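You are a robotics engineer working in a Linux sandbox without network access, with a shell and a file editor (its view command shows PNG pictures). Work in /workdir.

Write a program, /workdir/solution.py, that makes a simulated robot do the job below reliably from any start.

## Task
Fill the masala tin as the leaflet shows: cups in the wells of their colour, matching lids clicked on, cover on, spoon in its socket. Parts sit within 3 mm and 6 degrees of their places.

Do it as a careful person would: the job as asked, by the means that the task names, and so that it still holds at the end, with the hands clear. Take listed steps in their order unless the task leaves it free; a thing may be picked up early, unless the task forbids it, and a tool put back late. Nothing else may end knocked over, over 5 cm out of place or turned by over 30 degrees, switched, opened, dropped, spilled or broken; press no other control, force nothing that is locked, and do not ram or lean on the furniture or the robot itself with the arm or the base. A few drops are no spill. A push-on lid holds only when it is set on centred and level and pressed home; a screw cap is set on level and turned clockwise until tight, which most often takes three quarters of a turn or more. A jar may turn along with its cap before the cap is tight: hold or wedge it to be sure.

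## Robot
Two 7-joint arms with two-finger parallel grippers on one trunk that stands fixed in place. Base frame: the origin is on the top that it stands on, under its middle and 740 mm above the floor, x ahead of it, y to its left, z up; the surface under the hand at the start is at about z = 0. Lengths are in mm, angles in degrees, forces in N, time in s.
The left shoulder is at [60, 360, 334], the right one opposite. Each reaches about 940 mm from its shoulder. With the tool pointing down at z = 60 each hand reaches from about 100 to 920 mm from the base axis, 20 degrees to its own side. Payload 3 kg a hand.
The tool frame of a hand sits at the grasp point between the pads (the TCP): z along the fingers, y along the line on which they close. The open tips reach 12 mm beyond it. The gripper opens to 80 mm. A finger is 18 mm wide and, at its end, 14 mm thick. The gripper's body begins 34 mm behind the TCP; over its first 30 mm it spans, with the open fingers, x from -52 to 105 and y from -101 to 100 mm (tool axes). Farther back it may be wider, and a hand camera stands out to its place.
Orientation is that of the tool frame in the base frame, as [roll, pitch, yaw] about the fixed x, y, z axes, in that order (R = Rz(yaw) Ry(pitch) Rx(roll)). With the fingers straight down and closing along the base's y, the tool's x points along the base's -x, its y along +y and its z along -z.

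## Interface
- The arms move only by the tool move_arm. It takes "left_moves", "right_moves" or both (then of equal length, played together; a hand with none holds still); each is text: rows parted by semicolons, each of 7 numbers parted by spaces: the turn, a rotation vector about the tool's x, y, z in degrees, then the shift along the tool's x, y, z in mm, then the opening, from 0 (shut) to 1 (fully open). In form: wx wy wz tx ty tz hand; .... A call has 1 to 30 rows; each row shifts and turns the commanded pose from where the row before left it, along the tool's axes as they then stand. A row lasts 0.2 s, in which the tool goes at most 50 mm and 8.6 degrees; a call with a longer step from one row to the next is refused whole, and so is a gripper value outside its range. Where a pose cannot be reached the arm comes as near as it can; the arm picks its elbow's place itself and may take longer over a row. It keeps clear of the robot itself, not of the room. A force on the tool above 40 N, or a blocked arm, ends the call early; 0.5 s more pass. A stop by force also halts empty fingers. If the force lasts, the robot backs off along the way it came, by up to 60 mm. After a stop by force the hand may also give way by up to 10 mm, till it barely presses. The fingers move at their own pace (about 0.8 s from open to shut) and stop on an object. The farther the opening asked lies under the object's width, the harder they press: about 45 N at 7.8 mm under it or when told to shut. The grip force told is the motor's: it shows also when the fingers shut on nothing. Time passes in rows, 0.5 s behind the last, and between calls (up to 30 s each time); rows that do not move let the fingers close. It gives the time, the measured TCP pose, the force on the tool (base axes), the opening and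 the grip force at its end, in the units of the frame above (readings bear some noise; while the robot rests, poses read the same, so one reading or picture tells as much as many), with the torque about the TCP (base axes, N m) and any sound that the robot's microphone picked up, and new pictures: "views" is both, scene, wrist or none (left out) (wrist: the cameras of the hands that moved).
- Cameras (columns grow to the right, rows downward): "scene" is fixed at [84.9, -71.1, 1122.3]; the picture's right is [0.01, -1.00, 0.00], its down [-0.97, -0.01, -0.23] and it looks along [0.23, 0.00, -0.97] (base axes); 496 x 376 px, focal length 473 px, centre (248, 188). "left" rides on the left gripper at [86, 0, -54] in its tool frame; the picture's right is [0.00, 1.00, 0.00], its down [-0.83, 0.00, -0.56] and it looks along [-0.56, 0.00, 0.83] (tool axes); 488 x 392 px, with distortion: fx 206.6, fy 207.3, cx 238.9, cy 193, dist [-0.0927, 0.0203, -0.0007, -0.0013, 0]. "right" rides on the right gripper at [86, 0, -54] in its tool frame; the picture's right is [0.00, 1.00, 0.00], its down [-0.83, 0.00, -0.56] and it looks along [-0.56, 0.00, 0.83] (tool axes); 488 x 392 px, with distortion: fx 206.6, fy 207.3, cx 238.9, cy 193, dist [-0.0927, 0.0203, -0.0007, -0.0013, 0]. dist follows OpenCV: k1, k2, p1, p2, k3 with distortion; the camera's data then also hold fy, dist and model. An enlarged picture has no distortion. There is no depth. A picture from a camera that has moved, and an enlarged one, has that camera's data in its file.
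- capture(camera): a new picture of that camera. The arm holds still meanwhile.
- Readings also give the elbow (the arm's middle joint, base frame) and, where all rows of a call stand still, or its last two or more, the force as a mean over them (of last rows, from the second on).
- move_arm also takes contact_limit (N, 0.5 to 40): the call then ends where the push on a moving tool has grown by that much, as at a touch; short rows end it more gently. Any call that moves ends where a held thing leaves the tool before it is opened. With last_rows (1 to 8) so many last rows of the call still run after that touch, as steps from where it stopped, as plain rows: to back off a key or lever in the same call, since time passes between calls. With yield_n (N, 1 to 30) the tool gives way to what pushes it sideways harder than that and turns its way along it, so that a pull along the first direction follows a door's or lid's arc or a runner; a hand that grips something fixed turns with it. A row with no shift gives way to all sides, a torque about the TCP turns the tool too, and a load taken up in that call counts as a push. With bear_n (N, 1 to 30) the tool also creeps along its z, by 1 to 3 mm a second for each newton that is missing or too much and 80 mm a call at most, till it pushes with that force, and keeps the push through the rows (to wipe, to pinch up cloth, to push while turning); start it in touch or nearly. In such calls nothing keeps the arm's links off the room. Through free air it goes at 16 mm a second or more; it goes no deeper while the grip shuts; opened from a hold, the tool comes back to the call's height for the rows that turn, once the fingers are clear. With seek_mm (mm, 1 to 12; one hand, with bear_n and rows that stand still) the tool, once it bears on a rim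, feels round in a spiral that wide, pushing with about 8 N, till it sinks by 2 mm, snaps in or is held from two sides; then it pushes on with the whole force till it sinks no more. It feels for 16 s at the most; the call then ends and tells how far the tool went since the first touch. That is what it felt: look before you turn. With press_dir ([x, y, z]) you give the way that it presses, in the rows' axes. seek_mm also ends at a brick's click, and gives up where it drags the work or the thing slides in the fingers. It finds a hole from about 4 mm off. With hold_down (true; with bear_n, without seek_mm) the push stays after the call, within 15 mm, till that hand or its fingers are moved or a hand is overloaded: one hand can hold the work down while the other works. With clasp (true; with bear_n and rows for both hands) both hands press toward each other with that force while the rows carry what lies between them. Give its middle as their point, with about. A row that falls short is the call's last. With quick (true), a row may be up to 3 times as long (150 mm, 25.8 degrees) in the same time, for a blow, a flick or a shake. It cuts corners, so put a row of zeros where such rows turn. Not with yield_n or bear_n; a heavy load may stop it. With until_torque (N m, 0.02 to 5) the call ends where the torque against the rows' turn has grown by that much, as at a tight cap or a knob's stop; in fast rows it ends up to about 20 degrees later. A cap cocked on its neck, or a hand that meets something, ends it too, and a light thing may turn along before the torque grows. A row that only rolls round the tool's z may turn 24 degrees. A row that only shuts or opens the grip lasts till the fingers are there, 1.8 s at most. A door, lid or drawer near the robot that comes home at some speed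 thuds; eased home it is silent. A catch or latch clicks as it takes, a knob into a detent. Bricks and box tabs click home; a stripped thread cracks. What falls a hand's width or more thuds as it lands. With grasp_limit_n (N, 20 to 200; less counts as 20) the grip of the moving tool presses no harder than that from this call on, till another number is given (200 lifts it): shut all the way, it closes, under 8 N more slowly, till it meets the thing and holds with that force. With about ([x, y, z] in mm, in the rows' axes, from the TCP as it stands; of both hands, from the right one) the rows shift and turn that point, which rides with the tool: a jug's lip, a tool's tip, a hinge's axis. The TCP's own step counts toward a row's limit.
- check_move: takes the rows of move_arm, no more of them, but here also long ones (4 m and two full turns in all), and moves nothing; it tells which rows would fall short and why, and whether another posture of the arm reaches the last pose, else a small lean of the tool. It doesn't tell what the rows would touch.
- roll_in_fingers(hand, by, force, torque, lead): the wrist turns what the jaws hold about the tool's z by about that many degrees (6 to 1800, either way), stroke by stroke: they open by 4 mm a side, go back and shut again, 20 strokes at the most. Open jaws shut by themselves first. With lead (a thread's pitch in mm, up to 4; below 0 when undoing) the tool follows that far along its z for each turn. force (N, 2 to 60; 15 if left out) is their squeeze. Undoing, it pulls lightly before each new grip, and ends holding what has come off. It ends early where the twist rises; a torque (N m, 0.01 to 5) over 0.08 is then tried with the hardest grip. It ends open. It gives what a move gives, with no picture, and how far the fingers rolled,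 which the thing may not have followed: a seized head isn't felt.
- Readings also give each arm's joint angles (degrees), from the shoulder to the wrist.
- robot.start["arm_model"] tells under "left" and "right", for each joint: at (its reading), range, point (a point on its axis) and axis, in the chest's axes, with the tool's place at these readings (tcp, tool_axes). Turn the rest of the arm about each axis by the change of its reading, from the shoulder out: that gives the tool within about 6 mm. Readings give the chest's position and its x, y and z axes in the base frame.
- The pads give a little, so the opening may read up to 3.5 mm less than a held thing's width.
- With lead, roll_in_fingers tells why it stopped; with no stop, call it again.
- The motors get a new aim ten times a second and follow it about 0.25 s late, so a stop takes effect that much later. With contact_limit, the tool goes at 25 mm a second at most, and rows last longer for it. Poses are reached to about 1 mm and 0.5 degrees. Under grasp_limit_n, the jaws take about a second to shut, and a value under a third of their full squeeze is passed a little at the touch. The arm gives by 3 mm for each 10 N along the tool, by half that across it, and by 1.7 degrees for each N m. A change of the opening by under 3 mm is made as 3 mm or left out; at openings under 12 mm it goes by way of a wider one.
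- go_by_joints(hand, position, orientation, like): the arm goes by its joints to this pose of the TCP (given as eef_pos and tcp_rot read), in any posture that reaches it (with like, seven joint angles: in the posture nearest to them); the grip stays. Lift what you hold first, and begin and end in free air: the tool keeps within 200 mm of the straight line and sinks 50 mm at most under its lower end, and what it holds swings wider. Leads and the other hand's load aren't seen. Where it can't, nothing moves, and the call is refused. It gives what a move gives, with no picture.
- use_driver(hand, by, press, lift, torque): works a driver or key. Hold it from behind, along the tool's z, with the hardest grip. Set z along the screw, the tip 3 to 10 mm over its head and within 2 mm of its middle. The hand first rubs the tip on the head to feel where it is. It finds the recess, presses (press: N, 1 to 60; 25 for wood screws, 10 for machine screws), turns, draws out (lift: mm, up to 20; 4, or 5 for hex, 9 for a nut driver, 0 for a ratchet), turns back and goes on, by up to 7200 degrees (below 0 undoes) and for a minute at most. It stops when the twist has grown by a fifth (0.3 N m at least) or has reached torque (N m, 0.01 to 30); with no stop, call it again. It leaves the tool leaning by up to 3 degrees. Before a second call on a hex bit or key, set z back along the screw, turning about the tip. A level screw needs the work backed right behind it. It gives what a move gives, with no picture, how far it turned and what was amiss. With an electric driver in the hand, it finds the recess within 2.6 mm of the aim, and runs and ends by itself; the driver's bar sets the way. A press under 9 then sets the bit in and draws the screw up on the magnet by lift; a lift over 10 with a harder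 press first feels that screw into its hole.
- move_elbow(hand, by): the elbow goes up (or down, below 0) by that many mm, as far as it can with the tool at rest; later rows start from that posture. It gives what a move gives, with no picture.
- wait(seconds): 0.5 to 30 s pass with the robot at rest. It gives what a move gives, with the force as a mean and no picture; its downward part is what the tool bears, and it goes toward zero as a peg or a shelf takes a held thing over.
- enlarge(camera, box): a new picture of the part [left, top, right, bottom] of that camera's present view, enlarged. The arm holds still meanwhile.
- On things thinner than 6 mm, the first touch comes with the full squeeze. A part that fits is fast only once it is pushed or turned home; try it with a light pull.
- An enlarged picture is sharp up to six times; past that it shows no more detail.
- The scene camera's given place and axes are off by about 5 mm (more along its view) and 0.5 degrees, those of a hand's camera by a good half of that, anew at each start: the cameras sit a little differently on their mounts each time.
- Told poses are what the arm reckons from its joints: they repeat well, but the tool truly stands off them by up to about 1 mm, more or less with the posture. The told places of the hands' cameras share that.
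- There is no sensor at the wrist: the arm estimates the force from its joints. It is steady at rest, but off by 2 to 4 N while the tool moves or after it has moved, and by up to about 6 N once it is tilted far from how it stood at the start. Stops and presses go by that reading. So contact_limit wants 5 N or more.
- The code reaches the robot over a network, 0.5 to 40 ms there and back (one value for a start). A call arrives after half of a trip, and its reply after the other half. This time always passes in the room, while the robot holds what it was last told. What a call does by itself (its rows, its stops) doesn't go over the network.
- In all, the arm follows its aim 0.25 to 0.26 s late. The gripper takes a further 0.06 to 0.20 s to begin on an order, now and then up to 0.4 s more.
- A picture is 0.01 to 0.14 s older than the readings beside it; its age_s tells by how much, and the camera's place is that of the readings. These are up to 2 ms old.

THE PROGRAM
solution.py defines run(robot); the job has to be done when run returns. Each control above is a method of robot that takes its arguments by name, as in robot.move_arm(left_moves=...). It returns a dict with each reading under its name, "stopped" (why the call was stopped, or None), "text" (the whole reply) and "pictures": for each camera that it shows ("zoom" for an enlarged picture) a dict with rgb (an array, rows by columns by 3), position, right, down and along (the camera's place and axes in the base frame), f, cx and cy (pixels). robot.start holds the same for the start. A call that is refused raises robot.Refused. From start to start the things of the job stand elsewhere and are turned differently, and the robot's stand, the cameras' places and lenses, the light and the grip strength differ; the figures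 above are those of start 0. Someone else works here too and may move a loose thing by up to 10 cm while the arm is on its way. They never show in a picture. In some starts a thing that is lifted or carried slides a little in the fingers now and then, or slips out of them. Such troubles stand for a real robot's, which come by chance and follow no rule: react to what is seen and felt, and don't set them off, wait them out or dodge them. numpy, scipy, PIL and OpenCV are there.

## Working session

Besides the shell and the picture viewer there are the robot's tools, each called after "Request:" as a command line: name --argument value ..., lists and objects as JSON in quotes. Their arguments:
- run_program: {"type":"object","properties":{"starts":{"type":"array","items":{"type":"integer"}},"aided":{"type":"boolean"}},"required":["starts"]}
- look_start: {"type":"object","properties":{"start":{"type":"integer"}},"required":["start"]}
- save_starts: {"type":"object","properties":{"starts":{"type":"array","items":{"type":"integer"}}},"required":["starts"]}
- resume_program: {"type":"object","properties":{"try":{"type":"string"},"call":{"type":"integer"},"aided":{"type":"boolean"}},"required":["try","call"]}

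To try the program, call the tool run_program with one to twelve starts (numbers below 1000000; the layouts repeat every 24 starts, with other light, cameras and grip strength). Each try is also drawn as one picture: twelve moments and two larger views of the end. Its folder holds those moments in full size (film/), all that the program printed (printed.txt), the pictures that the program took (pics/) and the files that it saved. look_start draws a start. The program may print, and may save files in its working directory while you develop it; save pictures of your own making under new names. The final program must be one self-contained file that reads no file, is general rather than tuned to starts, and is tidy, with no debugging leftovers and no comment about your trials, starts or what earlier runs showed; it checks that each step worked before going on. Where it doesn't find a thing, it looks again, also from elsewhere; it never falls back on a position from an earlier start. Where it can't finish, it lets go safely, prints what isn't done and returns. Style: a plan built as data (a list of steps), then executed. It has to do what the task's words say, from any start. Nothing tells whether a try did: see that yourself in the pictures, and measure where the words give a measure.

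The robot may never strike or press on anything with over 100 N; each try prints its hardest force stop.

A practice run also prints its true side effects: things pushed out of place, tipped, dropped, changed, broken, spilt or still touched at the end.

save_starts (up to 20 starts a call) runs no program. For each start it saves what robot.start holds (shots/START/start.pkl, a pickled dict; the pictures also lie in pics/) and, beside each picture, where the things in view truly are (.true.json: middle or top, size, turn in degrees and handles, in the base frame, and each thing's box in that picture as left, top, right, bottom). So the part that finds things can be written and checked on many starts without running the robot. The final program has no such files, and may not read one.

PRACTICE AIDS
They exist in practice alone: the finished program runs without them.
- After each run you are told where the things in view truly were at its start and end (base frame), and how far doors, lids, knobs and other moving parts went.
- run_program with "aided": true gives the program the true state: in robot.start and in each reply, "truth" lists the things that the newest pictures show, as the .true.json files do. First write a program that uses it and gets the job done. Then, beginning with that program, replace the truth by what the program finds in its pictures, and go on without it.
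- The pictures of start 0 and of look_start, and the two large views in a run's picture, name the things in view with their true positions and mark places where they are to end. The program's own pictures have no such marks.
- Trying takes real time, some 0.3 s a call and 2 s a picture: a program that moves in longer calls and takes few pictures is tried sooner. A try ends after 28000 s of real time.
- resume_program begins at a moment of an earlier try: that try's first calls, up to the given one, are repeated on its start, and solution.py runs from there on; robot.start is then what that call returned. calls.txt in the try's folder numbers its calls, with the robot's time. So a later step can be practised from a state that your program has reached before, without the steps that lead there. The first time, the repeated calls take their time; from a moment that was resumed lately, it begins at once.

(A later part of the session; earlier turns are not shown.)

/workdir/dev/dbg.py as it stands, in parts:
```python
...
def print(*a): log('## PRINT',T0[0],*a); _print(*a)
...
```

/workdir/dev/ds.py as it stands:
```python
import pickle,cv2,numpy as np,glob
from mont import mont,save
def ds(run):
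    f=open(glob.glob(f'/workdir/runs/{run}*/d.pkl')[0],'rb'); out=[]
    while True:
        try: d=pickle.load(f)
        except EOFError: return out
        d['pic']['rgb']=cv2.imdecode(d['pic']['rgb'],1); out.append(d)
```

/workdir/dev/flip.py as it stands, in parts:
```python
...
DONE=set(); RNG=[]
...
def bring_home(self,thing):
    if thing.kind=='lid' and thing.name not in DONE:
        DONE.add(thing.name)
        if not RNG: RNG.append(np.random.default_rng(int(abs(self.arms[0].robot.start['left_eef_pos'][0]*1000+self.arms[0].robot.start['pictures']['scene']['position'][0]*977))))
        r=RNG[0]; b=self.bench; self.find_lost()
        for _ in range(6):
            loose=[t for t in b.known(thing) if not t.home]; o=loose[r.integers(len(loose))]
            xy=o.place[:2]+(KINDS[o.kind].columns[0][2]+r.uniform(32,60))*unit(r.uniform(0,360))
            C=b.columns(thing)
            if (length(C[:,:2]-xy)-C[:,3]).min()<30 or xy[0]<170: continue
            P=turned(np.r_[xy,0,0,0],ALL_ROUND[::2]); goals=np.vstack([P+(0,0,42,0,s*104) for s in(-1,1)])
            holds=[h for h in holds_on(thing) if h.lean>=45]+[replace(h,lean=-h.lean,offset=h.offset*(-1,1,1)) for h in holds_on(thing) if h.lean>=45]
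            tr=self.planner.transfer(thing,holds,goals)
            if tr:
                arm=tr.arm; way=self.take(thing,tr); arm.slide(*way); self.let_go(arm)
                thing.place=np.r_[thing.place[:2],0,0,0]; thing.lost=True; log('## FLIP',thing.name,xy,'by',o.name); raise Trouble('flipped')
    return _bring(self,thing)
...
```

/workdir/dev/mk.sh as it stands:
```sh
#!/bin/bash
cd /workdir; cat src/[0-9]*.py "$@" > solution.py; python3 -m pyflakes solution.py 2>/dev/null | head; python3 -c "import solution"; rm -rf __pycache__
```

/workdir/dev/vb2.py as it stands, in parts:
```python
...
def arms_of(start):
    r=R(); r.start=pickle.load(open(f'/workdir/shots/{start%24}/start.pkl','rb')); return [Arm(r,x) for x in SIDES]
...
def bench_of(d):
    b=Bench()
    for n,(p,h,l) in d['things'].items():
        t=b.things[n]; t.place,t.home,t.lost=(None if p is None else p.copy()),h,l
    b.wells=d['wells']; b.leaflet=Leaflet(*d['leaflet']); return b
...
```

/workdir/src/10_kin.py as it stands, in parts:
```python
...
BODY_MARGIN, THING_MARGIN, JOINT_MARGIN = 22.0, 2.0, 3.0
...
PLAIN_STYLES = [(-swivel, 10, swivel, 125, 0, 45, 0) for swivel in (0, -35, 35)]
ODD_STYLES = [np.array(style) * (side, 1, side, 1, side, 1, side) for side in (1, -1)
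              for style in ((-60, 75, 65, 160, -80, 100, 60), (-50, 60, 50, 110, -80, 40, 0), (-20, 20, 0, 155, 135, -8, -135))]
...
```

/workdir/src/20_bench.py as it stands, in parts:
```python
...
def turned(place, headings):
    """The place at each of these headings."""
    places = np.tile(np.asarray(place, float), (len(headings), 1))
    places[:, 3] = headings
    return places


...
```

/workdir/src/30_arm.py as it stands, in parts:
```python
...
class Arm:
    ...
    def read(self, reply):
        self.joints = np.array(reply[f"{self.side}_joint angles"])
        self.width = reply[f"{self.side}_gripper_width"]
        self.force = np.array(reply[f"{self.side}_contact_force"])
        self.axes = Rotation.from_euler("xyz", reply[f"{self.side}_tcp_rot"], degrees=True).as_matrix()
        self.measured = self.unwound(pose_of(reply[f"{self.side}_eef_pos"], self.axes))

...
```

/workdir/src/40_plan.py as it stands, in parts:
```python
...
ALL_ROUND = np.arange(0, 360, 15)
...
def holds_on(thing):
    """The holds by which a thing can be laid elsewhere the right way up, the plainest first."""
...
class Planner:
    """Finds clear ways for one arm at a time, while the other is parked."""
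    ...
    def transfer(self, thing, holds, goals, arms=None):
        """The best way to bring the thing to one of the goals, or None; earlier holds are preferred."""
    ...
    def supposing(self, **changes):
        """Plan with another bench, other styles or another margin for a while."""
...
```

```bash
cd /workdir && cat src/60_eyes.py; cat dev/dbg.py; cat dev/s2.py
```

```text
# ------------------------------------------------------------- finding things

# Level edges by which each kind of thing is first picked out on a chart.
MARKS = {
    "tin": np.vstack([circle((RIM_RADIUS + RIM_BORE) / 2, RIM_TOP, spacing=1), circle(WELL_RADIUS, WELL_TOP, spacing=0.5)]),
    "cover": np.vstack([circle(radius, COVER_TOP, spacing=1) for radius in (COVER_WINDOW, COVER_RADIUS - 1)]),
    "cup": circle(CUP_LIP, CUP_HEIGHT, spacing=1),
    "lid": np.vstack([circle(LID_RADIUS, LID_TOP - 2, spacing=1), circle(LID_KNOB, LID_HEIGHT, spacing=1)]),
}
MARKS["closed tin"] = MARKS["cover"] + (0, 0, TIN_LEDGE, 0, 0, 0)
# The spoon is picked out by its shape: a patch of points round it, and which of them lie on it.
SPOON_PATCH = np.array(list(product(np.arange(HANDLE_END - 13, BOWL_END + 13, CELL), np.arange(-21, 22, CELL))))
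SPOON_SHAPE = 1.0 * ((np.abs(SPOON_PATCH[:, 1]) < np.interp(SPOON_PATCH[:, 0], *TAPER, left=0, right=0))
                     | (length((SPOON_PATCH - (BOWL_MIDDLE, 0)) / (BOWL_LENGTH, BOWL_WIDTH)) < 0.5))
PLAIN, SURE, DOUBTFUL, GONE = 0.7, 0.45, 0.35, 0.25      # for a Sight's score
OFF_COLOUR, OTHER_COLOUR = 0.36, 0.6      # for its misfit, on the bare table and among reflections


def look_alikes(kind, place):
    """Other places at which a thing shows many of the same edges: the spoon end for end, the tin a well further on."""
    if kind == "spoon":
        return [place + (*(BOWL_END + HANDLE_END) * unit(place[3]), 0, 180, 0)]
    return [place + (*WELL_RING * unit(place[3] + turn), 0, 0, 0) for turn in range(30, 360, 60) if kind == "tin"]


def credit(fit, thing):
    """Of two fits that are alike, the nearer and more upright one is likelier; but an upright lid fits far better, by its knob."""
    slant, away = fit.resting[4], length((fit.place - thing.place)[:2])
    return fit.score - fit.misfit(thing) / 4 - (slant + away) / 3000 + 0.14 * (thing.kind == "lid" and slant > LYING)


class Eyes:
    """Takes pictures with the hands' cameras, and keeps the bench up to date from them."""

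    def __init__(self, arms, bench):
        self.arms, self.bench = arms, bench

    def look(self, arm, box=None):
        reply = arm.call("capture", camera=arm.side) if box is None else arm.call("enlarge", camera=arm.side, box=box)
        picture = reply["pictures"][arm.side if box is None else "zoom"]
        pads = [(x, side * (arm.width / 2 + y), z, 6) for side, x, y, z in product((-1, 1), (-5, 5), (6, 13), (7.5, 0, -7))]
        hand = np.vstack([hand_spheres(arm.width), pads])
        hand[:, :3] = hand[:, :3] @ arm.axes.T + arm.measured[:3]
        spheres = [POST_FOOT, POST_POLE, hand]
        for each in self.arms:
            links, grip = each.chain.spheres(each.joints[None], each.width)
            spheres += [links[0]] if each is arm else [links[0], grip[0]]
        spheres = np.vstack(spheres)
        view = View(picture, arm, spheres[length(spheres[:, :3] - picture["position"]) > spheres[:, 3] + 15])
        for each in self.arms:
            if each.held:
                each.held.place = each.hold.place(each.measured)
        if box is None:
            view.balance(self.bench.tubes(), None)
        return view

    def look_closely(self, arm, point, zoom=2.2):
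        """A picture, and an enlarged one about this point."""
        wide = self.look(arm)
        half = wide.size / (2 * zoom)
        middle = np.clip(wide.project(point), half, wide.size - half)
        close = self.look(arm, [int(edge) for edge in np.r_[middle - half, middle + half]])
        close.tone -= wide.cast
        return [wide, close]

    def shape(self, thing):
        return "closed tin" if thing.kind == "tin" and self.bench.things["cover"].home else thing.kind

    def sight(self, views, thing, place=None, shape=None):
        place = thing.place if place is None else place
        bench = self.bench.with_tin(place) if thing.kind == "tin" else self.bench
        return Sight(views, shape or self.shape(thing), place, bench.tubes(bench.things[thing.name]), bench.leaflet)

    def find_leaflet(self, views):
        """It hides a strip of the table as wide as itself."""
        bare, half = Chart(views).bareness(), LEAFLET_WIDTH / 2
        points = np.array(list(product(np.arange(-half - 29, half + 30, CELL), np.arange(-59, 30, CELL))))
        hidden = (np.abs(points[:, 0]) < half) & (points[:, 1] < 0)
        weights = np.where(hidden, -0.5 / hidden.sum(), 0.5 / (~hidden).sum())
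        found = peaks(lambda heading: correlate(bare, points @ [unit(heading), unit(heading + 90)], weights),
                      np.arange(60, 120, 1.5), 0.5, 1)
        if not found:
            raise Trouble("the leaflet wasn't seen")
        self.bench.leaflet = Leaflet(found[0][:2], found[0][3], half + 8)

    def candidates(self, views, thing, most):
        """Sights of what may be a thing of this kind on the table, away from the known things."""
        chart, spoon = Chart(views, self.bench.tubes(thing), self.bench.leaflet), thing.kind == "spoon"
        if spoon:
            warmth = chart.warmth(HANDLE_RADIUS)
            places = peaks(lambda heading: likeness(warmth, SPOON_PATCH @ [unit(heading), unit(heading + 90)], SPOON_SHAPE),
                           range(0, 360, 8), 0.6, most)
        else:
            places = peaks(lambda heading: chart.scores(MARKS[self.shape(thing)], heading),
                           (0 if thing.place is None else thing.place[3],), 0.25, most)
        for place in places:
            sight = self.sight(views, thing, raised(place, HANDLE_RADIUS * spoon))
            turn = {"spoon": 8, "tin": 30}.get(thing.kind, 0)
            sight = self.sight(views, thing, sight.search((7, 7, 0, turn, 0)).place).refine((5, 5, 0, turn, 0))
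            if sight.share > 0.55 and sight.score > (DOUBTFUL if spoon else SURE) and self.is_free(thing, sight.place):
                yield sight

    def is_free(self, thing, place):
        """No thing that is known takes up this place."""
        x, y, _, radius, _ = np.array(Thing(thing.kind, place=place).columns()).T
        return not any(np.any(np.hypot(x - there[0], y - there[1]) < radius + there[3] - 12)
                       for other in self.bench.trusted(thing) for there in other.columns() if there[4] > place[2] + 8)

    def find(self, views, kinds=("cover", "tin", "cup", "lid", "spoon")):
        """Give each lost thing that these views show its place."""
        for kind in kinds:
            lost = [thing for thing in self.bench.lost() if thing.kind == kind]
            if not lost:
                continue
            sights = list(self.candidates(views, lost[0], len(lost) + 9))
            misfits = np.array([[sight.misfit(thing) for sight in sights] for thing in lost])
            for i, j in zip(*linear_sum_assignment(np.minimum(misfits, 0.6) - [sight.score for sight in sights])):
                if misfits[i, j] < OFF_COLOUR:
                    self.bench.put(lost[i], sights[j].place)

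    def guesses(self, views, thing):
        """Where a fallen thing may be: where its level edges show at some height; for a cup on its side, its colour."""
        hiding, top = (self.bench.tubes(thing), self.bench.leaflet), KINDS[thing.kind].top
        chart = Chart(views, *hiding)
        upright = [raised(place, z + top) for z in range(0, 64, 9) for place in
                   peaks(lambda heading: chart.scores(MARKS[thing.kind] + (0, 0, z, 0, 0, 0), heading), (0,), 0.12, 12)]
        lying = [np.r_[place[:2] + top / 2 * unit(heading), z, 85 * unit(heading + 90)]
                 for z in (CUP_RADIUS, CUP_RADIUS + 12) if thing.kind == "cup"
                 for place in peaks(lambda heading: chart.tint(z + 10, PAINTS[thing.spice][0]), (0,), 0.2, 4)
                 for heading in range(0, 360, 30)]
        for places, most in ((upright, 6), (lying, 5)):
            slants = [Slant(views, thing.kind, place, *hiding) for place in places if self.is_likely(thing, place)]
            chosen = []
            for slant in sorted(slants, key=lambda slant: slant.misfit(thing) - slant.match(slant.place, 6)):
                if len(chosen) < most and all(length((slant.place - other)[:3]) > 14 for other in chosen):
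                    chosen.append(slant.place)
                    yield slant

    def is_likely(self, thing, top):
        """A fallen thing with its top here would be near where it fell, and wouldn't be just another one."""
        others = [raised(other.place, KINDS[other.kind].top) for other in self.bench.trusted(thing) if other.kind == thing.kind]
        return length((top - thing.place)[:2]) < 260 and all(length((top - other)[:3] * (1, 1, 0.6)) > 14 for other in others)

    def is_possible(self, thing, place):
        """At this place a round thing would be sunk neither in the table nor in another thing."""
        kind, axis = KINDS[thing.kind], thing_axes(place)[:, 2]
        lowest = place[2] + min(0, kind.top * axis[2]) - kind.columns[0][2] * length(axis[:2])
        waist = place[:3] + kind.waist * axis
        return lowest > -7 and not any(bore <= length(waist[:2] - (x, y)) < radius - 5 and waist[2] < top - 3
                                       for x, y, bore, radius, _, top in self.bench.tubes(thing))

    def find_fallen(self, views, thing):
        """Look for a round thing that may lie askew or on others; tells whether it was found."""
        fits = []
        for guess in self.guesses(views, thing):
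            fit = guess.settled(views, (9, 9, 8, 25, 25), (4, 4, 4, 10, 10))
            if length(fit.place[3:]) < 15:
                level = Slant(views, thing.kind, fit.place * (1, 1, 1, 0, 0), *guess.hiding)
                level = level.settled(views, (4, 4, 6, 0, 0), (3, 3, 3, 0, 0))
                fit = level if level.score > fit.score - 0.04 else fit
            else:
                fit = max(fit, fit.settled(views, (6, 6, 6, 18, 18), (4, 4, 4, 10, 10)), key=lambda fit: fit.score)
            fits += [fit, fit.reversed(views)] if thing.spice and fit.score > DOUBTFUL else [fit]
        fits = [fit for fit in fits if fit.share > 0.5 and fit.score > SURE and fit.misfit(thing) < OTHER_COLOUR
                and self.is_likely(thing, fit.place) and self.is_possible(thing, fit.resting)]
        if fits:
            self.bench.put(thing, max(fits, key=lambda fit: credit(fit, thing)).resting)
        return bool(fits)

    def calibrate(self, views):
        """Seen from several sides the tin has to stand in one place, which tells how the cameras are mounted."""
        tin = self.bench.tin
        sights = {view: self.sight([view], tin).search((9, 9, 9, 4, 0)).refine((10, 10, 10, 5, 0)) for view in views}
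        good = [view for view in views if sights[view].score > DOUBTFUL]
        while len(good) >= 3:
            # The unknowns are each camera's shift, which is drawn toward zero, and the tin's x and y.
            rates = np.vstack([np.hstack([-view.axes.T * (view.arm is arm) for arm in self.arms] + [np.eye(3, 2)]) for view in good])
            seen = np.hstack([sights[view].place[:3] for view in good])
            solution = np.linalg.lstsq(np.vstack([rates, 0.1 * np.eye(6, 8)]), np.r_[seen, np.zeros(6)], rcond=None)[0]
            errors = length((rates @ solution - seen).reshape(-1, 3))
            if errors.max() < 2.5:
                for arm, shift in zip(self.arms, solution[:6].reshape(2, 3)):
                    arm.mount = arm.mount + shift
                self.bench.put(tin, np.r_[solution[6:], 0, np.median([sights[view].place[3] for view in good]), 0])
                return
            del good[errors.argmax()]
        tin.lost = True
        raise Trouble("the tin isn't where it was")

    def find_socket(self, views):
        """The wells repeat every sixth of a turn; the socket tells which way the tin faces."""
        tin = self.bench.tin
        self.bench.put(tin, max(turned(tin.place, tin.place[3] + np.arange(0, 360, 60)),
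                                key=lambda place: self.sight(views, tin, place, "socket").search((3, 3, 0, 0, 0)).score))

    def read_wells(self, views):
        """Tell each spice's well by the colour of its label."""
        tin, label = self.bench.tin.place, np.vstack([ring(radius, WELL_FLOOR, 12) for radius in (8, 14)])
        tones = [np.median(np.vstack([view.tones(tin[:3] + (label + (*well, 0)) @ thing_axes(tin).T) for view in views]), 0)
                 for well in WELLS]
        gaps = [[tone_gap(tone, paints[0]) for tone in tones] for paints in PAINTS.values()]
        self.bench.wells = dict(zip(PAINTS, WELLS[linear_sum_assignment(gaps)[1]]))

    def confirm(self, views, thing, span=8):
        """Look for a thing about where it should be, and note its exact place; tells whether it is there."""
        turn = {"spoon": 8, "tin": 4}.get(thing.kind, 0)
        sight = self.sight(views, thing).search((span, span, 0, turn, 0)).refine((5, 5, 0, turn, 0))
        thing.lost = sight.score < (DOUBTFUL if turn else SURE) or sight.misfit(thing) > OTHER_COLOUR
        for place in look_alikes(thing.kind, sight.place) if sight.score < PLAIN else ():
            thing.lost |= self.sight(views, thing, place).search((span, span, 0, turn, 0)).score > sight.score
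        if not thing.lost:
            self.bench.put(thing, sight.place)
        return not thing.lost

    def review(self, views, target):
        """Make sure of a thing that is to be taken, and of the loose things in plain view round it."""
        self.confirm(views, target)
        eye = views[0].eye
        for thing in self.bench.known(target):
            sight, away = self.sight(views, thing), length(thing.place[:2] - eye[:2])
            if thing.home or away > 350:
                continue
            if thing.kind in ("tin", "cover"):
                thing.lost |= sight.share > 0.3 and sight.search((8, 8, 0, 0, 0)).score < GONE
            elif length((thing.place - target.place)[:2]) < 170 and away < 1.2 * eye[2] and sight.share > 0.85:
                self.confirm(views, thing)
        if self.bench.lost():
            raise Trouble(f"not where it was: {', '.join(thing.name for thing in self.bench.lost())}")

    def in_hand(self, views, arm):
        """See how the thing sits in the fingers: as it was taken, unless it has clearly slid down. Tells if it is face down."""
        thing = arm.held
        depth = any(view.arm is not arm for view in views)          # with both cameras on it, its height shows too
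        end_on = thing.kind == "spoon" and not depth
        sight = max((Sight(views, thing.kind, thing.place, flipped=flipped).search((3, 3 + depth, 4 * depth, 0, 0))
                     .refine((2.5, 2.5, 2.5 if depth else 0.7, 0, 0.7)) for flipped in {False, thing.kind == "spoon"}),
                    key=lambda sight: sight.score - 0.04 * sight.flipped)
        if not end_on:
            half = max(0, KINDS[thing.kind].columns[-1][3] + FINGERTIPS - arm.hold.offset[2]) / 2      # of the way out of the grip
            slid = Sight(views, thing.kind, raised(thing.place, 2 - half), flipped=sight.flipped).search((8, 8, half + 2, 0, 14))
            slid = Sight(views, thing.kind, slid.place, flipped=sight.flipped).refine((3, 3, 3, 0, 4))
            sight = slid if slid.score > max(sight.score, DOUBTFUL) + 0.18 else sight
        if sight.score < GONE:
            raise Trouble(f"the {thing.name} sits badly in the fingers")
        if end_on:      # along its line of sight the camera tells no better than was known, so go halfway
            ahead = unit(thing.place[3])
            sight.place[:2] -= ahead * (ahead @ (sight.place - thing.place)[:2]) / 2
        thing.place = sight.place
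        arm.hold = arm.hold.between(thing.place, arm.measured)
        return sight.flipped




# ==== debug wrapper
import pickle, time, traceback
def log(*a):
    s=' '.join(str(np.round(x,1).tolist()).replace(', ',',') if isinstance(x,np.ndarray) else (f'{x:.2f}' if isinstance(x,(float,np.floating)) else str(x)) for x in a)
    open('log.txt','a').write(s+'\n')
def extra(r): return [l for l in r['text'].split('\n') if not l.startswith(('t:','left_','right_','chest','left joints','right joints','pictures','stops so far'))]
TRUTH={}; SEEN=[]; JOB=[]; NPIC=[0]; T0=[0]
NAME={'masala tin base':'tin','masala tin cover':'cover','spice spoon':'spoon'}
def true_place(n):
    t=TRUTH.get(n)
    if t is None or n not in SEEN: return None
    c=np.array(t['centre'][:2])
    if n=='tin': return np.r_[c-14.5*unit(t['yaw']),0,t['yaw'],0]
    return np.r_[c,t['foot_top_z'][0],t['yaw'],t['tilt']]
def err(t):
    p=true_place(t.name)
    if p is None or t.place is None: return '?'
    q=t.place[:3].copy()
    if t.kind=='spoon': q=q+thing_axes(t.place)@(12.5,0,0); return f"{np.round(q-TRUTH['spoon']['centre'],1)} tilt {p[4]} yaw {p[3]}"
    return f'{np.round(q-p[:3],1)} tilt {p[4]:.0f}'
_call=Arm.call
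def call(self,control,**k):
    try: r=_call(self,control,**k)
    except Refusal as e: log('   refused' if control=='go_by_joints' else '##  REFUSED',control,str(e)[-40:],np.array(k.get('position',0))); raise
    T0[0]=r.get('t',T0[0])
    if 'truth' in r and r.get('pictures'):
        t=r['truth']; t=t['things'] if isinstance(t,dict) else t
        TRUTH.update({NAME.get(x['name'],x['name']):x for x in t}); SEEN[:]=[NAME.get(x['name'],x['name']) for x in t]
    if control in('move_arm','go_by_joints'):
        log('     ',self.side[0],control[:4],r['t'],self.measured,'F',self.force,'w',self.width,{a:b for a,b in k.items() if a in('contact_limit','bear_n','seek_mm')} or '',extra(r) or '')
    if control=='check_move' and 'every row is in reach' not in r['text']: log('## check',r['text'][:300].replace('\n',' | '))
    if control in('capture','enlarge'): self.pic=list(r['pictures'].values())[0]
    return r
Arm.call=call
_look=Eyes.look
def look(self,arm,box=None):
    v=_look(self,arm,box); q=dict(arm.pic); q['rgb']=cv2.imencode('.png',q['rgb'])[1]; b=self.bench
    with open('d.pkl','ab') as f: pickle.dump(dict(n=NPIC[0],t=T0[0],tag=STEP[0],zoom=box is not None,side=arm.side,pose=arm.measured,axes=arm.axes,width=arm.width,joints=[a.joints for a in self.arms],pic=q,spheres=v.spheres,cast=v.cast,mounts=[a.mount for a in self.arms],truth=dict(TRUTH),seen=list(SEEN),held=arm.held and arm.held.name,hold=arm.hold and (arm.hold.offset,arm.hold.turn,arm.hold.lean),things={n:(None if t.place is None else t.place.copy(),t.home,t.lost) for n,t in b.things.items()},wells=b.wells,leaflet=(b.leaflet.foot,b.leaflet.along,b.leaflet.half)),f)
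    log('      pic',NPIC[0]); NPIC[0]+=1
    return v
Eyes.look=look
STEP=['']
def wrapm(cls,name,after=None,before=None):
    f=getattr(cls,name)
    def g(self,*a,**k):
        pre=before(self,*a) if before else None
        t0=time.process_time(); r=f(self,*a,**k)
        if after: after(self,r,pre,time.process_time()-t0,*a)
        return r
    setattr(cls,name,g)
LAST=[]
_refine=Sight.refine
def refine(self,spread): r=_refine(self,spread); LAST.append(self); del LAST[:-3]; return r
Sight.refine=refine
wrapm(Eyes,'find',lambda s,r,pre,dt,*a: log('#  find',r,f'{dt:.0f}s',[f'{t.name}:'+('LOST' if t.lost else f'{t.place[:3].round()} {err(t)}' if len(pre)<4 else err(t)[:-7]) for t in pre]),lambda s,*a:s.bench.lost())
wrapm(Eyes,'calibrate',lambda s,r,pre,dt,v: log('#  calib',len(v),[a.mount.round(1).tolist() for a in s.arms],s.bench.tin.place,err(s.bench.tin)))
wrapm(Eyes,'read_wells',lambda s,r,pre,dt,v: log('#  wells',s.bench.tin.place,true_place('tin'),{k:int(round(bearing(w))) for k,w in s.bench.wells.items()},s.bench.leaflet))
wrapm(Eyes,'confirm',lambda s,r,pre,dt,v,t,*a: log('   ' if r else '## ','confirm',t.name,r,LAST[-1].score,LAST[-1].misfit(t),'by',(LAST[-1].place-pre)[:4],'err',err(t)),lambda s,v,t,*a:t.place.copy())
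wrapm(Eyes,'in_hand',lambda s,r,pre,dt,v,arm: log("## SLID" if r or abs(arm.held.place-pre)[[2,4]].max()>3 else "   ","in hand",r,[round(x.score,2) for x in LAST[-3:]],(arm.held.place-pre),'err',err(arm.held)),lambda s,v,arm:arm.held.place.copy())
wrapm(Eyes,'find_fallen',lambda s,r,pre,dt,v,t: log('## fallen',t.name,r,len(v),f'{dt:.0f}s',t.place,'true',TRUTH.get(t.name) and (TRUTH[t.name]['centre'],TRUTH[t.name]['foot_top_z'],TRUTH[t.name]['tilt'],t.name in SEEN)))
wrapm(Job,'take',None,lambda s,t,tr: log('#  take',t.name,tr.arm.side,t.place,'lean',tr.hold.lean,'turn',tr.hold.turn,'h',tr.heading,'merit',tr.merit,'to',tr.way[-1]))
for _n in ('lower_in','stand_in'): wrapm(Job,_n,lambda s,r,pre,dt,arm,goal: log('#  lower',r,'dz',(arm.measured-goal)[2],'dxy',(arm.measured-goal)[:2],'snap',arm.snapped))
wrapm(Job,'is_home',lambda s,r,pre,dt,v,t: log('#  ' if r else '## ','is_home',t.name,r,LAST[-1].score,(LAST[-1].place-t.place)[:2],'err',err(t)))
for _n in ('homeward','aside','is_handy','put_away'): wrapm(Planner,_n,lambda s,r,pre,dt,*a,_n=_n: dt>6 and log('   plan',_n,f'{dt:.0f}s',r is not None))
_attempt=attempt
def attempt(job,title,step,*a):
    STEP[0]=title; log('# STEP',title,T0[0]); JOB[:]=[job]
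    return _attempt(job,title,step,*a)
_print=print
def print(*a): log('## PRINT',T0[0],*a); _print(*a)
_run=run
def run(robot):
    try: _run(robot)
    except Exception: log('## CRASH',traceback.format_exc()); raise
    log('# END',T0[0],[f'{t.name}:{err(t)}' for t in JOB[0].bench.things.values() if t.kind in('spoon','cover','tin')])
from vb2 import *
import json
D=ds('039_start201'); arms=arms_of(201)
for a,m in zip(arms,D[-1]['mounts']): a.mount=m
d=[x for x in D if x['tag'].startswith('cumin lid')][0]
def load(n,b):
    j=json.load(open(f'/workdir/runs/038_start201/pics/{n}.json')); j['rgb']=cv2.imread(f'/workdir/runs/038_start201/pics/{n}.png')[...,::-1].copy()
    v=View(j,arms[0 if 'left' in n else 1],POST_FOOT); v.colour=j['rgb'].astype('f4'); v.balance(b.tubes(),None); return v
SETS=[('455_left 457_left 459_left 461_left',(240,-25)),('468_right 470_right 472_right 474_right',(240,-25)),('495_right 497_right 499_right 501_right',(230,-30)),('520_left 522_left 524_left 526_left',(230,-30)),('595_left 597_left 599_left 601_left',(220,-30)),('650_left 653_left 655_left 657_left',(180,-30))]
if __name__=='__main__':
  for names,xy in SETS:
    b=bench_of(d); e=Eyes(arms,b); t=b.things['cumin lid']; t.place=np.r_[xy,0,0,0.]; t.lost=True
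    vs=[load(n,b) for n in names.split()]
    seen=[]; mf=Sight.misfit
    ip=Eyes.is_possible
    def spy(s,thing,place): r=ip(s,thing,place); seen.append((place,r)); return r
    Eyes.is_possible=spy
    st=Slant.resting.fget; fits=[]
    Slant.resting=property(lambda s:(fits.append(s),st(s))[1])
    e.find_fallen(vs,t); Eyes.is_possible=ip; Slant.resting=property(st)
    print(names[:8],'->',t.place)
    for f in sorted({id(f):f for f in fits}.values(),key=lambda f:-f.score)[:5]: print('    ',f.resting,round(f.score,2),round(f.misfit(t),2),e.is_possible(t,f.resting))
```

```bash
cd /workdir && cat dev/vb2.py dev/py; ls runs | tail -8; cat src/10_kin.py | sed -n 1,226p
```

```text
import glob,pickle,time,sys
exec(''.join(open(f).read() for f in sorted(glob.glob('/workdir/src/[0-7]*.py'))))
from ds import *
np.set_printoptions(suppress=True,linewidth=200,precision=1)
class R: pass
def arms_of(start):
    r=R(); r.start=pickle.load(open(f'/workdir/shots/{start%24}/start.pkl','rb')); return [Arm(r,x) for x in SIDES]
def view(d,arms,mounts=None):
    a=arms[SIDES.index(d['side'])]
    for x,m in zip(arms,mounts or d['mounts']): x.mount=m
    v=View(d['pic'],a,d['spheres']); v.colour=d['pic']['rgb'].astype('f4'); v.cast=d['cast']; v.tone-=d['cast']; return v
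def views(D,idx,arms):
    out=[]
    for i in idx:
        v=view(D[i],arms,D[-1]['mounts'])
        if D[i]['zoom']: v.tone-=D[i-1]['cast']
        out.append(v)
    return out
def bench_of(d):
    b=Bench()
    for n,(p,h,l) in d['things'].items():
        t=b.things[n]; t.place,t.home,t.lost=(None if p is None else p.copy()),h,l
    b.wells=d['wells']; b.leaflet=Leaflet(*d['leaflet']); return b
def tplace(d,n):
    t=d['truth'][n]; c=np.array(t['centre'][:2])
    if n=='tin': return np.r_[c-14.5*unit(t['yaw']),0,t['yaw'],0]
    return np.r_[c,t['foot_top_z'][0],0,0]
def draw(v,pts,sc=2,im=None,col=(0,255,0)):
    if im is None: im=cv2.resize(np.clip(255*(v.colour/255)**.7,0,255).astype('u1'),None,fx=sc,fy=sc,interpolation=cv2.INTER_CUBIC)
    for u in v.project(pts): cv2.circle(im,tuple(int(x*16) for x in (u+.5)*sc-.5),12,col,-1,cv2.LINE_AA,4)
    return im
#!/bin/bash
cd /workdir/dev; PYTHONPATH=/workdir/dev:$PYTHONPATH exec python3 "$@"
038_start203
039_start193
039_start197
039_start201
040_start193
040_start198
040_start201
040_start203
# ------------------------------------------------------ arm model and clearance

BODY_MARGIN, THING_MARGIN, JOINT_MARGIN = 22.0, 2.0, 3.0
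LEAST_BERTH, WIDE_BERTH = 6.0, 30.0
FREE_HEIGHT = 104.0                  # a TCP this high passes over all that stands on the table
SHOULDER_ROOM = 208.0                # the robot keeps a wrist this far from the other arm's shoulder
AMPLE = 25.0                         # more slack than this is no better

# Spheres (x, y, z, radius) that wrap the gripper's body and camera, in tool axes.
PALM = np.array([(0, y, -52, 19) for y in np.linspace(-85, 85, 9)]
                + [(0, y, -78, 25) for y in np.linspace(-77, 77, 5)]
                + [(0, y, -117, 24) for y in (-72, 78)]
                + [(-37, 0, -60, 22), (52, 0, -73, 11), (88, 0, -55, 21)], float)
# The post between the arms: its foot and bracket, then its leaning pole.
POST_FOOT = np.array([(*xy, z, 22) for xy in 34 * unit(np.arange(0, 360, 30)) for z in (5, 28)] + [(0, 0, 60, 32)]
                     + [(x, y, 99, 15) for x in range(-90, 51, 20) for y in (-13, 13)], float)
POST_POLE = np.array([(-8 - 0.2 * z, 0, z, 24) for z in range(60, 900, 35)], float)
# Styles of posture, as joint angles for a hand straight ahead: elbow up or swivelled, then elbow out or wrist turned in.
PLAIN_STYLES = [(-swivel, 10, swivel, 125, 0, 45, 0) for swivel in (0, -35, 35)]
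ODD_STYLES = [np.array(style) * (side, 1, side, 1, side, 1, side) for side in (1, -1)
              for style in ((-60, 75, 65, 160, -80, 100, 60), (-50, 60, 50, 110, -80, 40, 0), (-20, 20, 0, 155, 135, -8, -135))]


def hand_spheres(opening):
    fingers = [(x, side * (opening / 2 + y), z, radius) for side in (-1, 1)
               for x, y, z, radius in ((-3, 7, 5, 7), (3, 7, 5, 7), (0, 9, -7, 10), (0, 15, -24, 13))]
    return np.vstack([PALM, fingers])


def sphere_gap(these, those):
    """Least gap between two sets of spheres, for each case of the batch."""
    a, b = these[..., :3], those[..., :3]
    squared = (a * a).sum(-1)[..., :, None] + (b * b).sum(-1)[..., None, :] - 2 * a @ np.swapaxes(b, -1, -2)
    return (np.sqrt(np.maximum(squared, 0)) - these[..., :, None, 3] - those[..., None, :, 3]).min((-1, -2))


@dataclass
class Leaflet:
    """The standing leaflet, by the middle of its foot edge, that edge's bearing and half its width."""
    foot: np.ndarray
    along: float
    half: float

    def gap(self, spheres):
        offset = spheres[..., :2] - self.foot
        z = spheres[..., 2]
        before = (LEAFLET_LEAN * z - offset @ unit(self.along - 90)) / np.hypot(1, LEAFLET_LEAN)
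        beside = np.abs(offset @ unit(self.along)) - self.half
        apart = np.stack([before, beside, z - LEAFLET_HEIGHT], -1)
        return length(np.maximum(apart, 0)) + np.minimum(apart.max(-1), 0) - spheres[..., 3]


@dataclass
class Room:
    """What a moving arm has to keep clear of."""
    robot: np.ndarray                # spheres of the other arm and the pole
    shoulder: np.ndarray             # the other arm's shoulder
    columns: np.ndarray              # upright tubes on the table: x, y, bore, radius, top
    leaflet: Leaflet
    margin: float = BODY_MARGIN      # to keep from the robot itself
    berth: float = LEAST_BERTH       # to keep from the leaflet, whose place is known less well than the others'

    def gap(self, spheres):
        """Least gap from the spheres to the things in the room, for each case of the batch."""
        offset = spheres[..., :2] - self.leaflet.foot
        walls = np.minimum(WALL_BEHIND - offset[..., 0], WALL_BESIDE - np.abs(offset[..., 1])) - spheres[..., 3]
        gaps = [walls.min(-1), self.leaflet.gap(spheres).min(-1) - self.berth, sphere_gap(spheres, POST_FOOT)]
        if len(self.columns):
            x, y, bore, radius, top = self.columns.T
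            away = np.hypot(spheres[..., 0, None] - x, spheres[..., 1, None] - y)
            beside = np.maximum(np.maximum(away - radius, bore - away), 0)
            above = np.maximum(spheres[..., 2, None] - top, 0)
            gaps.append((np.hypot(beside, above) - spheres[..., 3, None]).min((-1, -2)))
        return np.min(gaps, 0)


class Chain:
    """One arm's kinematics and shape, for batches of joint angles."""

    def __init__(self, model, chest):
        self.at, self.limits = np.array(model["at"]), np.array(model["range"])
        self.points = np.array(model["point"]) + chest
        self.axes = np.array(model["axis"])
        self.axes /= length(self.axes)[:, None]
        self.cross = np.cross(np.eye(3), self.axes[:, None])
        self.tool = np.eye(4)
        self.tool[:3, :3] = Rotation.from_matrix(np.array(model["tool_axes"]).T).as_matrix()
        self.tool[:3, 3] = np.array(model["tcp"]) + chest
        self.base = self.points[0, :2]
        self.sense = np.sign(self.axes[0, 2])

        shoulder, _, upper, elbow, wrist, _, flange = self.points
        up = -self.tool[:3, 2]
        fore = self.axes[4] * np.sign(self.axes[4] @ (elbow - wrist))
        parts = {
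            "base": [(-1, at_height(self.base, z), r) for z, r in ((30, 82), (85, 81), (140, 75), (200, 70), (260, 72))]
                    + [(-1, at_height(self.base + (x, y), 5), 52) for x in (-105, -50) for y in (-45, 45)]
                    + [(0, shoulder + s * self.axes[1], 68) for s in (-58, 0, 58)],
            "upper": [(2, shoulder + t * (upper - shoulder), 62) for t in (0.3, 0.55, 0.8)],
            "elbow": [(3, elbow + s * self.axes[3], 64) for s in (-50, 50)] + [(4, wrist + d * fore, 60) for d in (310, 240)],
            "wrist": [(4, wrist + d * fore + s * self.axes[5], r) for d, s, r in ((160, 60, 42), (80, 75, 38), (0, 70, 50))]
                     + [(5, wrist, 55)] + [(5, flange + d * up, 46) for d in (160, 100, 40)],
        }
        flat = [(name, *sphere) for name, spheres in parts.items() for sphere in spheres]
        self.part = np.array([name for name, *_ in flat])
        self.link = np.array([link for _, link, _, _ in flat])
        self.centres = np.array([np.r_[centre, 1] for _, _, centre, _ in flat])
        self.radii = np.array([radius for *_, radius in flat], float)

    def links(self, joints):
        """Each link's displacement from the model's posture, then the fixed base's."""
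        angle = np.radians(joints - self.at)[..., None, None]
        turn = np.eye(3) + np.sin(angle) * self.cross + (1 - np.cos(angle)) * (self.cross @ self.cross)
        moves = np.tile(np.eye(4), (len(joints), 8, 1, 1))
        moves[:, :7, :3, :3] = turn
        moves[:, :7, :3, 3] = self.points - (turn @ self.points[..., None])[..., 0]
        for i in range(1, 7):
            moves[:, i] = moves[:, i - 1] @ moves[:, i]
        return moves

    def forward(self, joints):
        return self.links(joints)[:, 6] @ self.tool

    def solve(self, joints, poses, rounds):
        """Least joint motion toward the poses; also tells where they were reached."""
        wanted = tool_axes(poses)
        for i in range(rounds + 1):
            moves = self.links(joints)[:, :7]
            tool = moves[:, 6] @ self.tool
            shift = (poses[:, :3] - tool[:, :3, 3]) / 300
            turn = np.cross(tool[:, :3, :3], wanted, axis=1).sum(-1) / 2
            error = np.hstack([shift, turn])
            if i == rounds or np.abs(error).max() < 1e-3:
                break
            axes = (moves[..., :3, :3] @ self.axes[..., None])[..., 0]
            points = (moves[..., :3, :3] @ self.points[..., None])[..., 0] + moves[..., :3, 3]
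            rates = np.concatenate([np.cross(axes, tool[:, None, :3, 3] - points) / 300, axes], -1)
            weights = np.linalg.solve(np.swapaxes(rates, 1, 2) @ rates + 1e-3 * np.eye(6), error[..., None])
            step = np.degrees(rates @ weights)[..., 0]
            step *= np.minimum(1, 25 / (np.abs(step).max(1, keepdims=True) + 1e-9))
            joints = np.clip(joints + step, *self.limits.T)
        facing = (tool[:, :3, :3] * wanted).sum((1, 2)) > 2
        return joints, facing & (length(error) < 0.012)

    def postures(self, poses, styles):
        """Postures in these styles that reach the poses, and which pose each is for."""
        which = np.repeat(np.arange(len(poses)), len(styles))
        swing, middle = bearing(poses[which, :2] - self.base), self.limits[6].mean()
        seeds = np.tile(np.array(styles, float), (len(poses), 1))
        seeds[:, 0] += self.sense * swing
        seeds[:, 6] = wrap(seeds[:, 6] + self.sense * (swing - poses[which, 3]) - middle) + middle
        joints, reached = self.solve(np.clip(seeds, *self.limits.T), poses[which], 25)
        return joints[reached], which[reached]

    def spheres(self, joints, opening, load=None):
        """Spheres of the arm's links, and of the hand with what it holds."""
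        moves = self.links(joints)
        arm = (moves[:, self.link] @ self.centres[..., None])[..., 0]
        arm[..., 3] = self.radii
        local = hand_spheres(opening)
        local = np.broadcast_to(local, (len(joints), *local.shape))
        if load is not None:
            local = np.concatenate([local, np.broadcast_to(load, (len(joints), *load.shape[-2:]))], 1)
        tool = moves[:, 6] @ self.tool
        centres = local[..., :3] @ np.swapaxes(tool[:, :3, :3], 1, 2) + tool[:, None, :3, 3]
        return arm, np.concatenate([centres, local[..., 3:]], -1)

    def slack(self, joints, room, opening, load=None):
        """How much room these postures leave, in mm or the like; below zero they won't do."""
        arm, hand = self.spheres(joints, opening, load)
        own, bare = arm[:, np.isin(self.part, ("base", "upper"))], hand[:, :len(hand_spheres(opening))]
        outer = np.concatenate([arm[:, self.part == "wrist"], bare], 1)
        limbs = arm[:, self.part != "base"]
        palm = hand[:, :len(PALM)]
        body = np.minimum(sphere_gap(outer, own), sphere_gap(np.concatenate([limbs, bare], 1), room.robot))
        body = np.minimum(body, sphere_gap(palm, arm[:, self.part == "elbow"]))
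        body = np.minimum(body, length(arm[:, self.link == 5][:, 0, :3] - room.shoulder) - SHOULDER_ROOM)
        things = np.minimum(room.gap(hand), room.gap(limbs) - 15)
        things = np.minimum(things, (palm[..., 2] - palm[..., 3]).min(1))
        things = np.minimum(things, (limbs[..., 2] - limbs[..., 3]).min(1) - 15)
        if load is not None:
            held = hand[:, bare.shape[1]:]
            things = np.minimum(things, np.minimum(sphere_gap(held, own), sphere_gap(held, room.robot)) + 8)
        ends = np.minimum(joints - self.limits[:, 0], self.limits[:, 1] - joints).min(1)
        ends = np.minimum(ends, joints[:, 3] - 35)
        return np.min([body - room.margin, 2.5 * (things - THING_MARGIN), 2.5 * (ends - JOINT_MARGIN)], 0).clip(None, AMPLE)

    def sweep(self, joints, ways, room, opening, load=None):
        """Follow a batch of ways (rows of poses) from these postures: the last postures and the least slack."""
        joints = np.array(np.broadcast_to(joints, (len(ways), 7)))
        least = np.full(len(ways), AMPLE)
        if load is not None:
            load = np.broadcast_to(load, (len(ways), *load.shape[-2:]))
        for leg in range(1, ways.shape[1]):
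            start, change = ways[:, leg - 1], ways[:, leg] - ways[:, leg - 1]
            steps = int(max(length(change[:, :3]).max() / 30, length(change[:, 3:]).max() / 12)) + 1
            for share in np.arange(1, steps + 1) / steps:
                live = np.flatnonzero(least > -AMPLE)
                if len(live):
                    joints[live], reached = self.solve(joints[live], (start + share * change)[live], 4)
                    slack = self.slack(joints[live], room, opening, None if load is None else load[live])
                    least[live] = np.minimum(least[live], np.where(reached, slack, -np.inf))
        return joints, least

    def swing(self, starts, ends, room, opening):
        """Least slack of moves by the joints; the tool also has to stay above all that stands on the table."""
        starts, ends = np.broadcast_arrays(np.atleast_2d(starts), np.atleast_2d(ends))
        first, last = self.forward(starts)[:, 2, 3], self.forward(ends)[:, 2, 3]
        floor = np.maximum(np.minimum(first, FREE_HEIGHT) - 12, np.minimum(first, last).clip(None, 250) - 60)
        least = np.full(len(starts), AMPLE)
        for share in np.linspace(0, 1, int(np.abs(ends - starts).max() / 6) + 3)[1:]:
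            live = np.flatnonzero(least > -AMPLE)
            if len(live):
                joints = (starts + share * (ends - starts))[live]
                aloft = 2.5 * (self.forward(joints)[:, 2, 3] - floor[live])
                least[live] = np.min([least[live], self.slack(joints, room, opening), aloft], 0)
        return least

    def is_direct(self, start, end):
        """Moved by the joints, the tool stays near the straight line and hardly sinks."""
        tool = self.forward(np.linspace(start, end, 25))[:, :3, 3]
        offset, line = tool - tool[0], tool[-1] - tool[0]
        along = np.clip(offset @ line / (line @ line + 1e-9), 0, 1)
        return length(offset - np.outer(along, line)).max() < 170 and tool[:, 2].min() > tool[[0, -1], 2].min() - 35
```

```bash
cd /workdir && cat > dev/f5.py <<'E'
from vb2 import *
D=ds('040_start201'); arms=arms_of(201)
d=[x for x in D if x['tag'].startswith('cumin lid')][0]
b=bench_of(d); p=Planner(arms,b); t=b.things['cumin lid']; print(t.place)
for z,sl in ((42,104),(50,110),(60,115),(70,125),(90,130)):
  for odd in (0,1):
    n=0; t0=time.time(); res=[]
    for xy in ((300,0),(400,200),(400,-200),(250,150),(450,0),(500,300)):
        P=turned(np.r_[xy,0,0,0.],ALL_ROUND[::2]); goals=np.vstack([P+(0,0,z,0,s*sl) for s in(-1,1)])
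        holds=[h for h in holds_on(t) if h.lean in(-30,55)]
        with p.supposing(styles=PLAIN_STYLES+ODD_STYLES*odd,margin=BODY_MARGIN-10*odd,bench=b):
            tr=p.transfer(t,holds,goals)
        res.append(tr and (tr.hold.lean,round(tr.merit)))
    print(z,sl,odd,res,round(time.time()-t0))
E
dev/py f5.py
```

```text
[  86.7 -170.7    0.     0.     0. ]
42 104 0 [None, None, None, None, None, None] 1
42 104 1 [None, None, None, None, None, None] 3
50 110 0 [None, None, None, None, None, None] 1
50 110 1 [None, None, None, None, None, None] 3
60 115 0 [None, None, None, None, None, None] 1
60 115 1 [None, None, None, None, None, None] 3
70 125 0 [None, None, None, None, None, None] 2
70 125 1 [None, None, None, None, None, None] 5
90 130 0 [None, None, None, None, None, None] 1
90 130 1 [None, None, None, None, None, None] 3
```

```bash
cd /workdir && cat > dev/f5.py <<'E'
from vb2 import *
D=ds('040_start201'); arms=arms_of(201)
d=[x for x in D if x['tag'].startswith('fennel lid')][0]
b=bench_of(d); p=Planner(arms,b)
for name in ('fennel lid','chilli lid','masala lid','cumin lid'):
 t=b.things[name]; print(t.place)
 for z,sl in ((50,104),(70,104),(85,108),(100,115),(120,125)):
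    n=0; t0=time.time(); res=[]
    for xy in ((300,0),(400,200),(400,-200),(250,150),(450,0),(500,300)):
        P=turned(np.r_[xy,0,0,0.],ALL_ROUND[::2]); goals=np.vstack([P+(0,0,z,0,s*sl) for s in(-1,1)])
        holds=[h for h in holds_on(t) if h.lean in(-30,45,55)]
        tr=p.transfer(t,holds,goals)
        res.append(tr and (tr.hold.lean,round(tr.merit)))
    print(z,sl,res,round(time.time()-t0))
E
dev/py f5.py
```

```text
[ 227.2 -422.3    0.     0.     0. ]
50 104 [None, None, None, None, None, None] 4
70 104 [(55, 34), (55, 29), (55, 28), (55, 30), (55, 42), (55, 37)] 11
85 108 [(45, 33), (45, 37), (45, 31), (45, 35), (45, 33), (45, 34)] 7
100 115 [(45, 39), (45, 39), (55, 30), (45, 39), (45, 32), (45, 41)] 8
120 125 [(45, 41), (45, 36), (55, 28), (45, 45), (45, 32), (45, 47)] 8
[259.3 117.4   0.    0.    0. ]
50 104 [(-30, 43), (-30, 45), None, (-30, 44), (-30, 41), (-30, 45)] 5
70 104 [(-30, 43), (-30, 52), (-30, 39), (-30, 49), (-30, 53), (-30, 52)] 4
85 108 [(-30, 43), (-30, 52), (-30, 41), (-30, 49), (-30, 53), (-30, 52)] 3
100 115 [(-30, 42), (-30, 52), (-30, 46), (-30, 49), (-30, 51), (-30, 52)] 3
120 125 [(-30, 41), (-30, 52), (-30, 44), (-30, 49), (-30, 50), (-30, 52)] 3
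[ 241.  -530.9    0.     0.     0. ]
50 104 [None, (-30, 26), None, None, (-30, 34), (-30, 34)] 3
70 104 [(55, 9), (55, 40), (-30, 31), (55, 21), (-30, 33), (-30, 34)] 6
85 108 [None, (45, 36), (-30, 35), (55, 21), (-30, 36), (-30, 38)] 5
100 115 [None, (45, 37), (-30, 35), (55, 17), (-30, 36), (-30, 37)] 6
120 125 [None, (45, 32), (-30, 35), None, (-30, 35), (-30, 35)] 5
[  86.7 -170.7    0.     0.     0. ]
50 104 [(-30, 44), (-30, 45), None, (-30, 46), (-30, 41), (-30, 47)] 3
70 104 [(-30, 52), (-30, 55), (-30, 41), (-30, 54), (-30, 51), (-30, 55)] 3
85 108 [(-30, 51), (-30, 55), (-30, 43), (-30, 54), (-30, 54), (-30, 55)] 3
100 115 [(-30, 51), (-30, 55), (-30, 40), (-30, 54), (-30, 50), (-30, 55)] 3
120 125 [(-30, 50), (-30, 55), (-30, 49), (-30, 52), (-30, 50), (-30, 54)] 5
```

```bash
cd /workdir && python3 - <<'E'
s=open('dev/flip.py').read()
s=s.replace("goals=np.vstack([P+(0,0,42,0,s*104) for s in(-1,1)])","goals=np.vstack([P+(0,0,53,0,s*104) for s in(-1,1)])")
import re
s=re.sub(r"holds=\[h for h in holds_on.*\n","holds=[h for h in holds_on(thing) if h.lean==-30]\n",s)
s=s.replace("if thing.kind=='lid' and thing.name not in DONE:","if thing.kind=='lid' and thing.name not in DONE and len(DONE)<4:")
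open('dev/flip.py','w').write(s)
E
cat dev/flip.py; dev/mk.sh dev/dbg.py dev/flip.py
```

```text
# ==== practice only: lay each lid upside down, often next to another thing
DONE=set(); RNG=[]
_bring=Job.bring_home
def bring_home(self,thing):
    if thing.kind=='lid' and thing.name not in DONE and len(DONE)<4:
        DONE.add(thing.name)
        if not RNG: RNG.append(np.random.default_rng(int(abs(self.arms[0].robot.start['left_eef_pos'][0]*1000+self.arms[0].robot.start['pictures']['scene']['position'][0]*977))))
        r=RNG[0]; b=self.bench; self.find_lost()
        for _ in range(6):
            loose=[t for t in b.known(thing) if not t.home]; o=loose[r.integers(len(loose))]
            xy=o.place[:2]+(KINDS[o.kind].columns[0][2]+r.uniform(32,60))*unit(r.uniform(0,360))
            C=b.columns(thing)
            if (length(C[:,:2]-xy)-C[:,3]).min()<30 or xy[0]<170: continue
            P=turned(np.r_[xy,0,0,0],ALL_ROUND[::2]); goals=np.vstack([P+(0,0,53,0,s*104) for s in(-1,1)])
            holds=[h for h in holds_on(thing) if h.lean==-30]
            tr=self.planner.transfer(thing,holds,goals)
            if tr:
                arm=tr.arm; way=self.take(thing,tr); arm.slide(*way); self.let_go(arm)
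                thing.place=np.r_[thing.place[:2],0,0,0]; thing.lost=True; log('## FLIP',thing.name,xy,'by',o.name); raise Trouble('flipped')
    return _bring(self,thing)
Job.bring_home=bring_home
```

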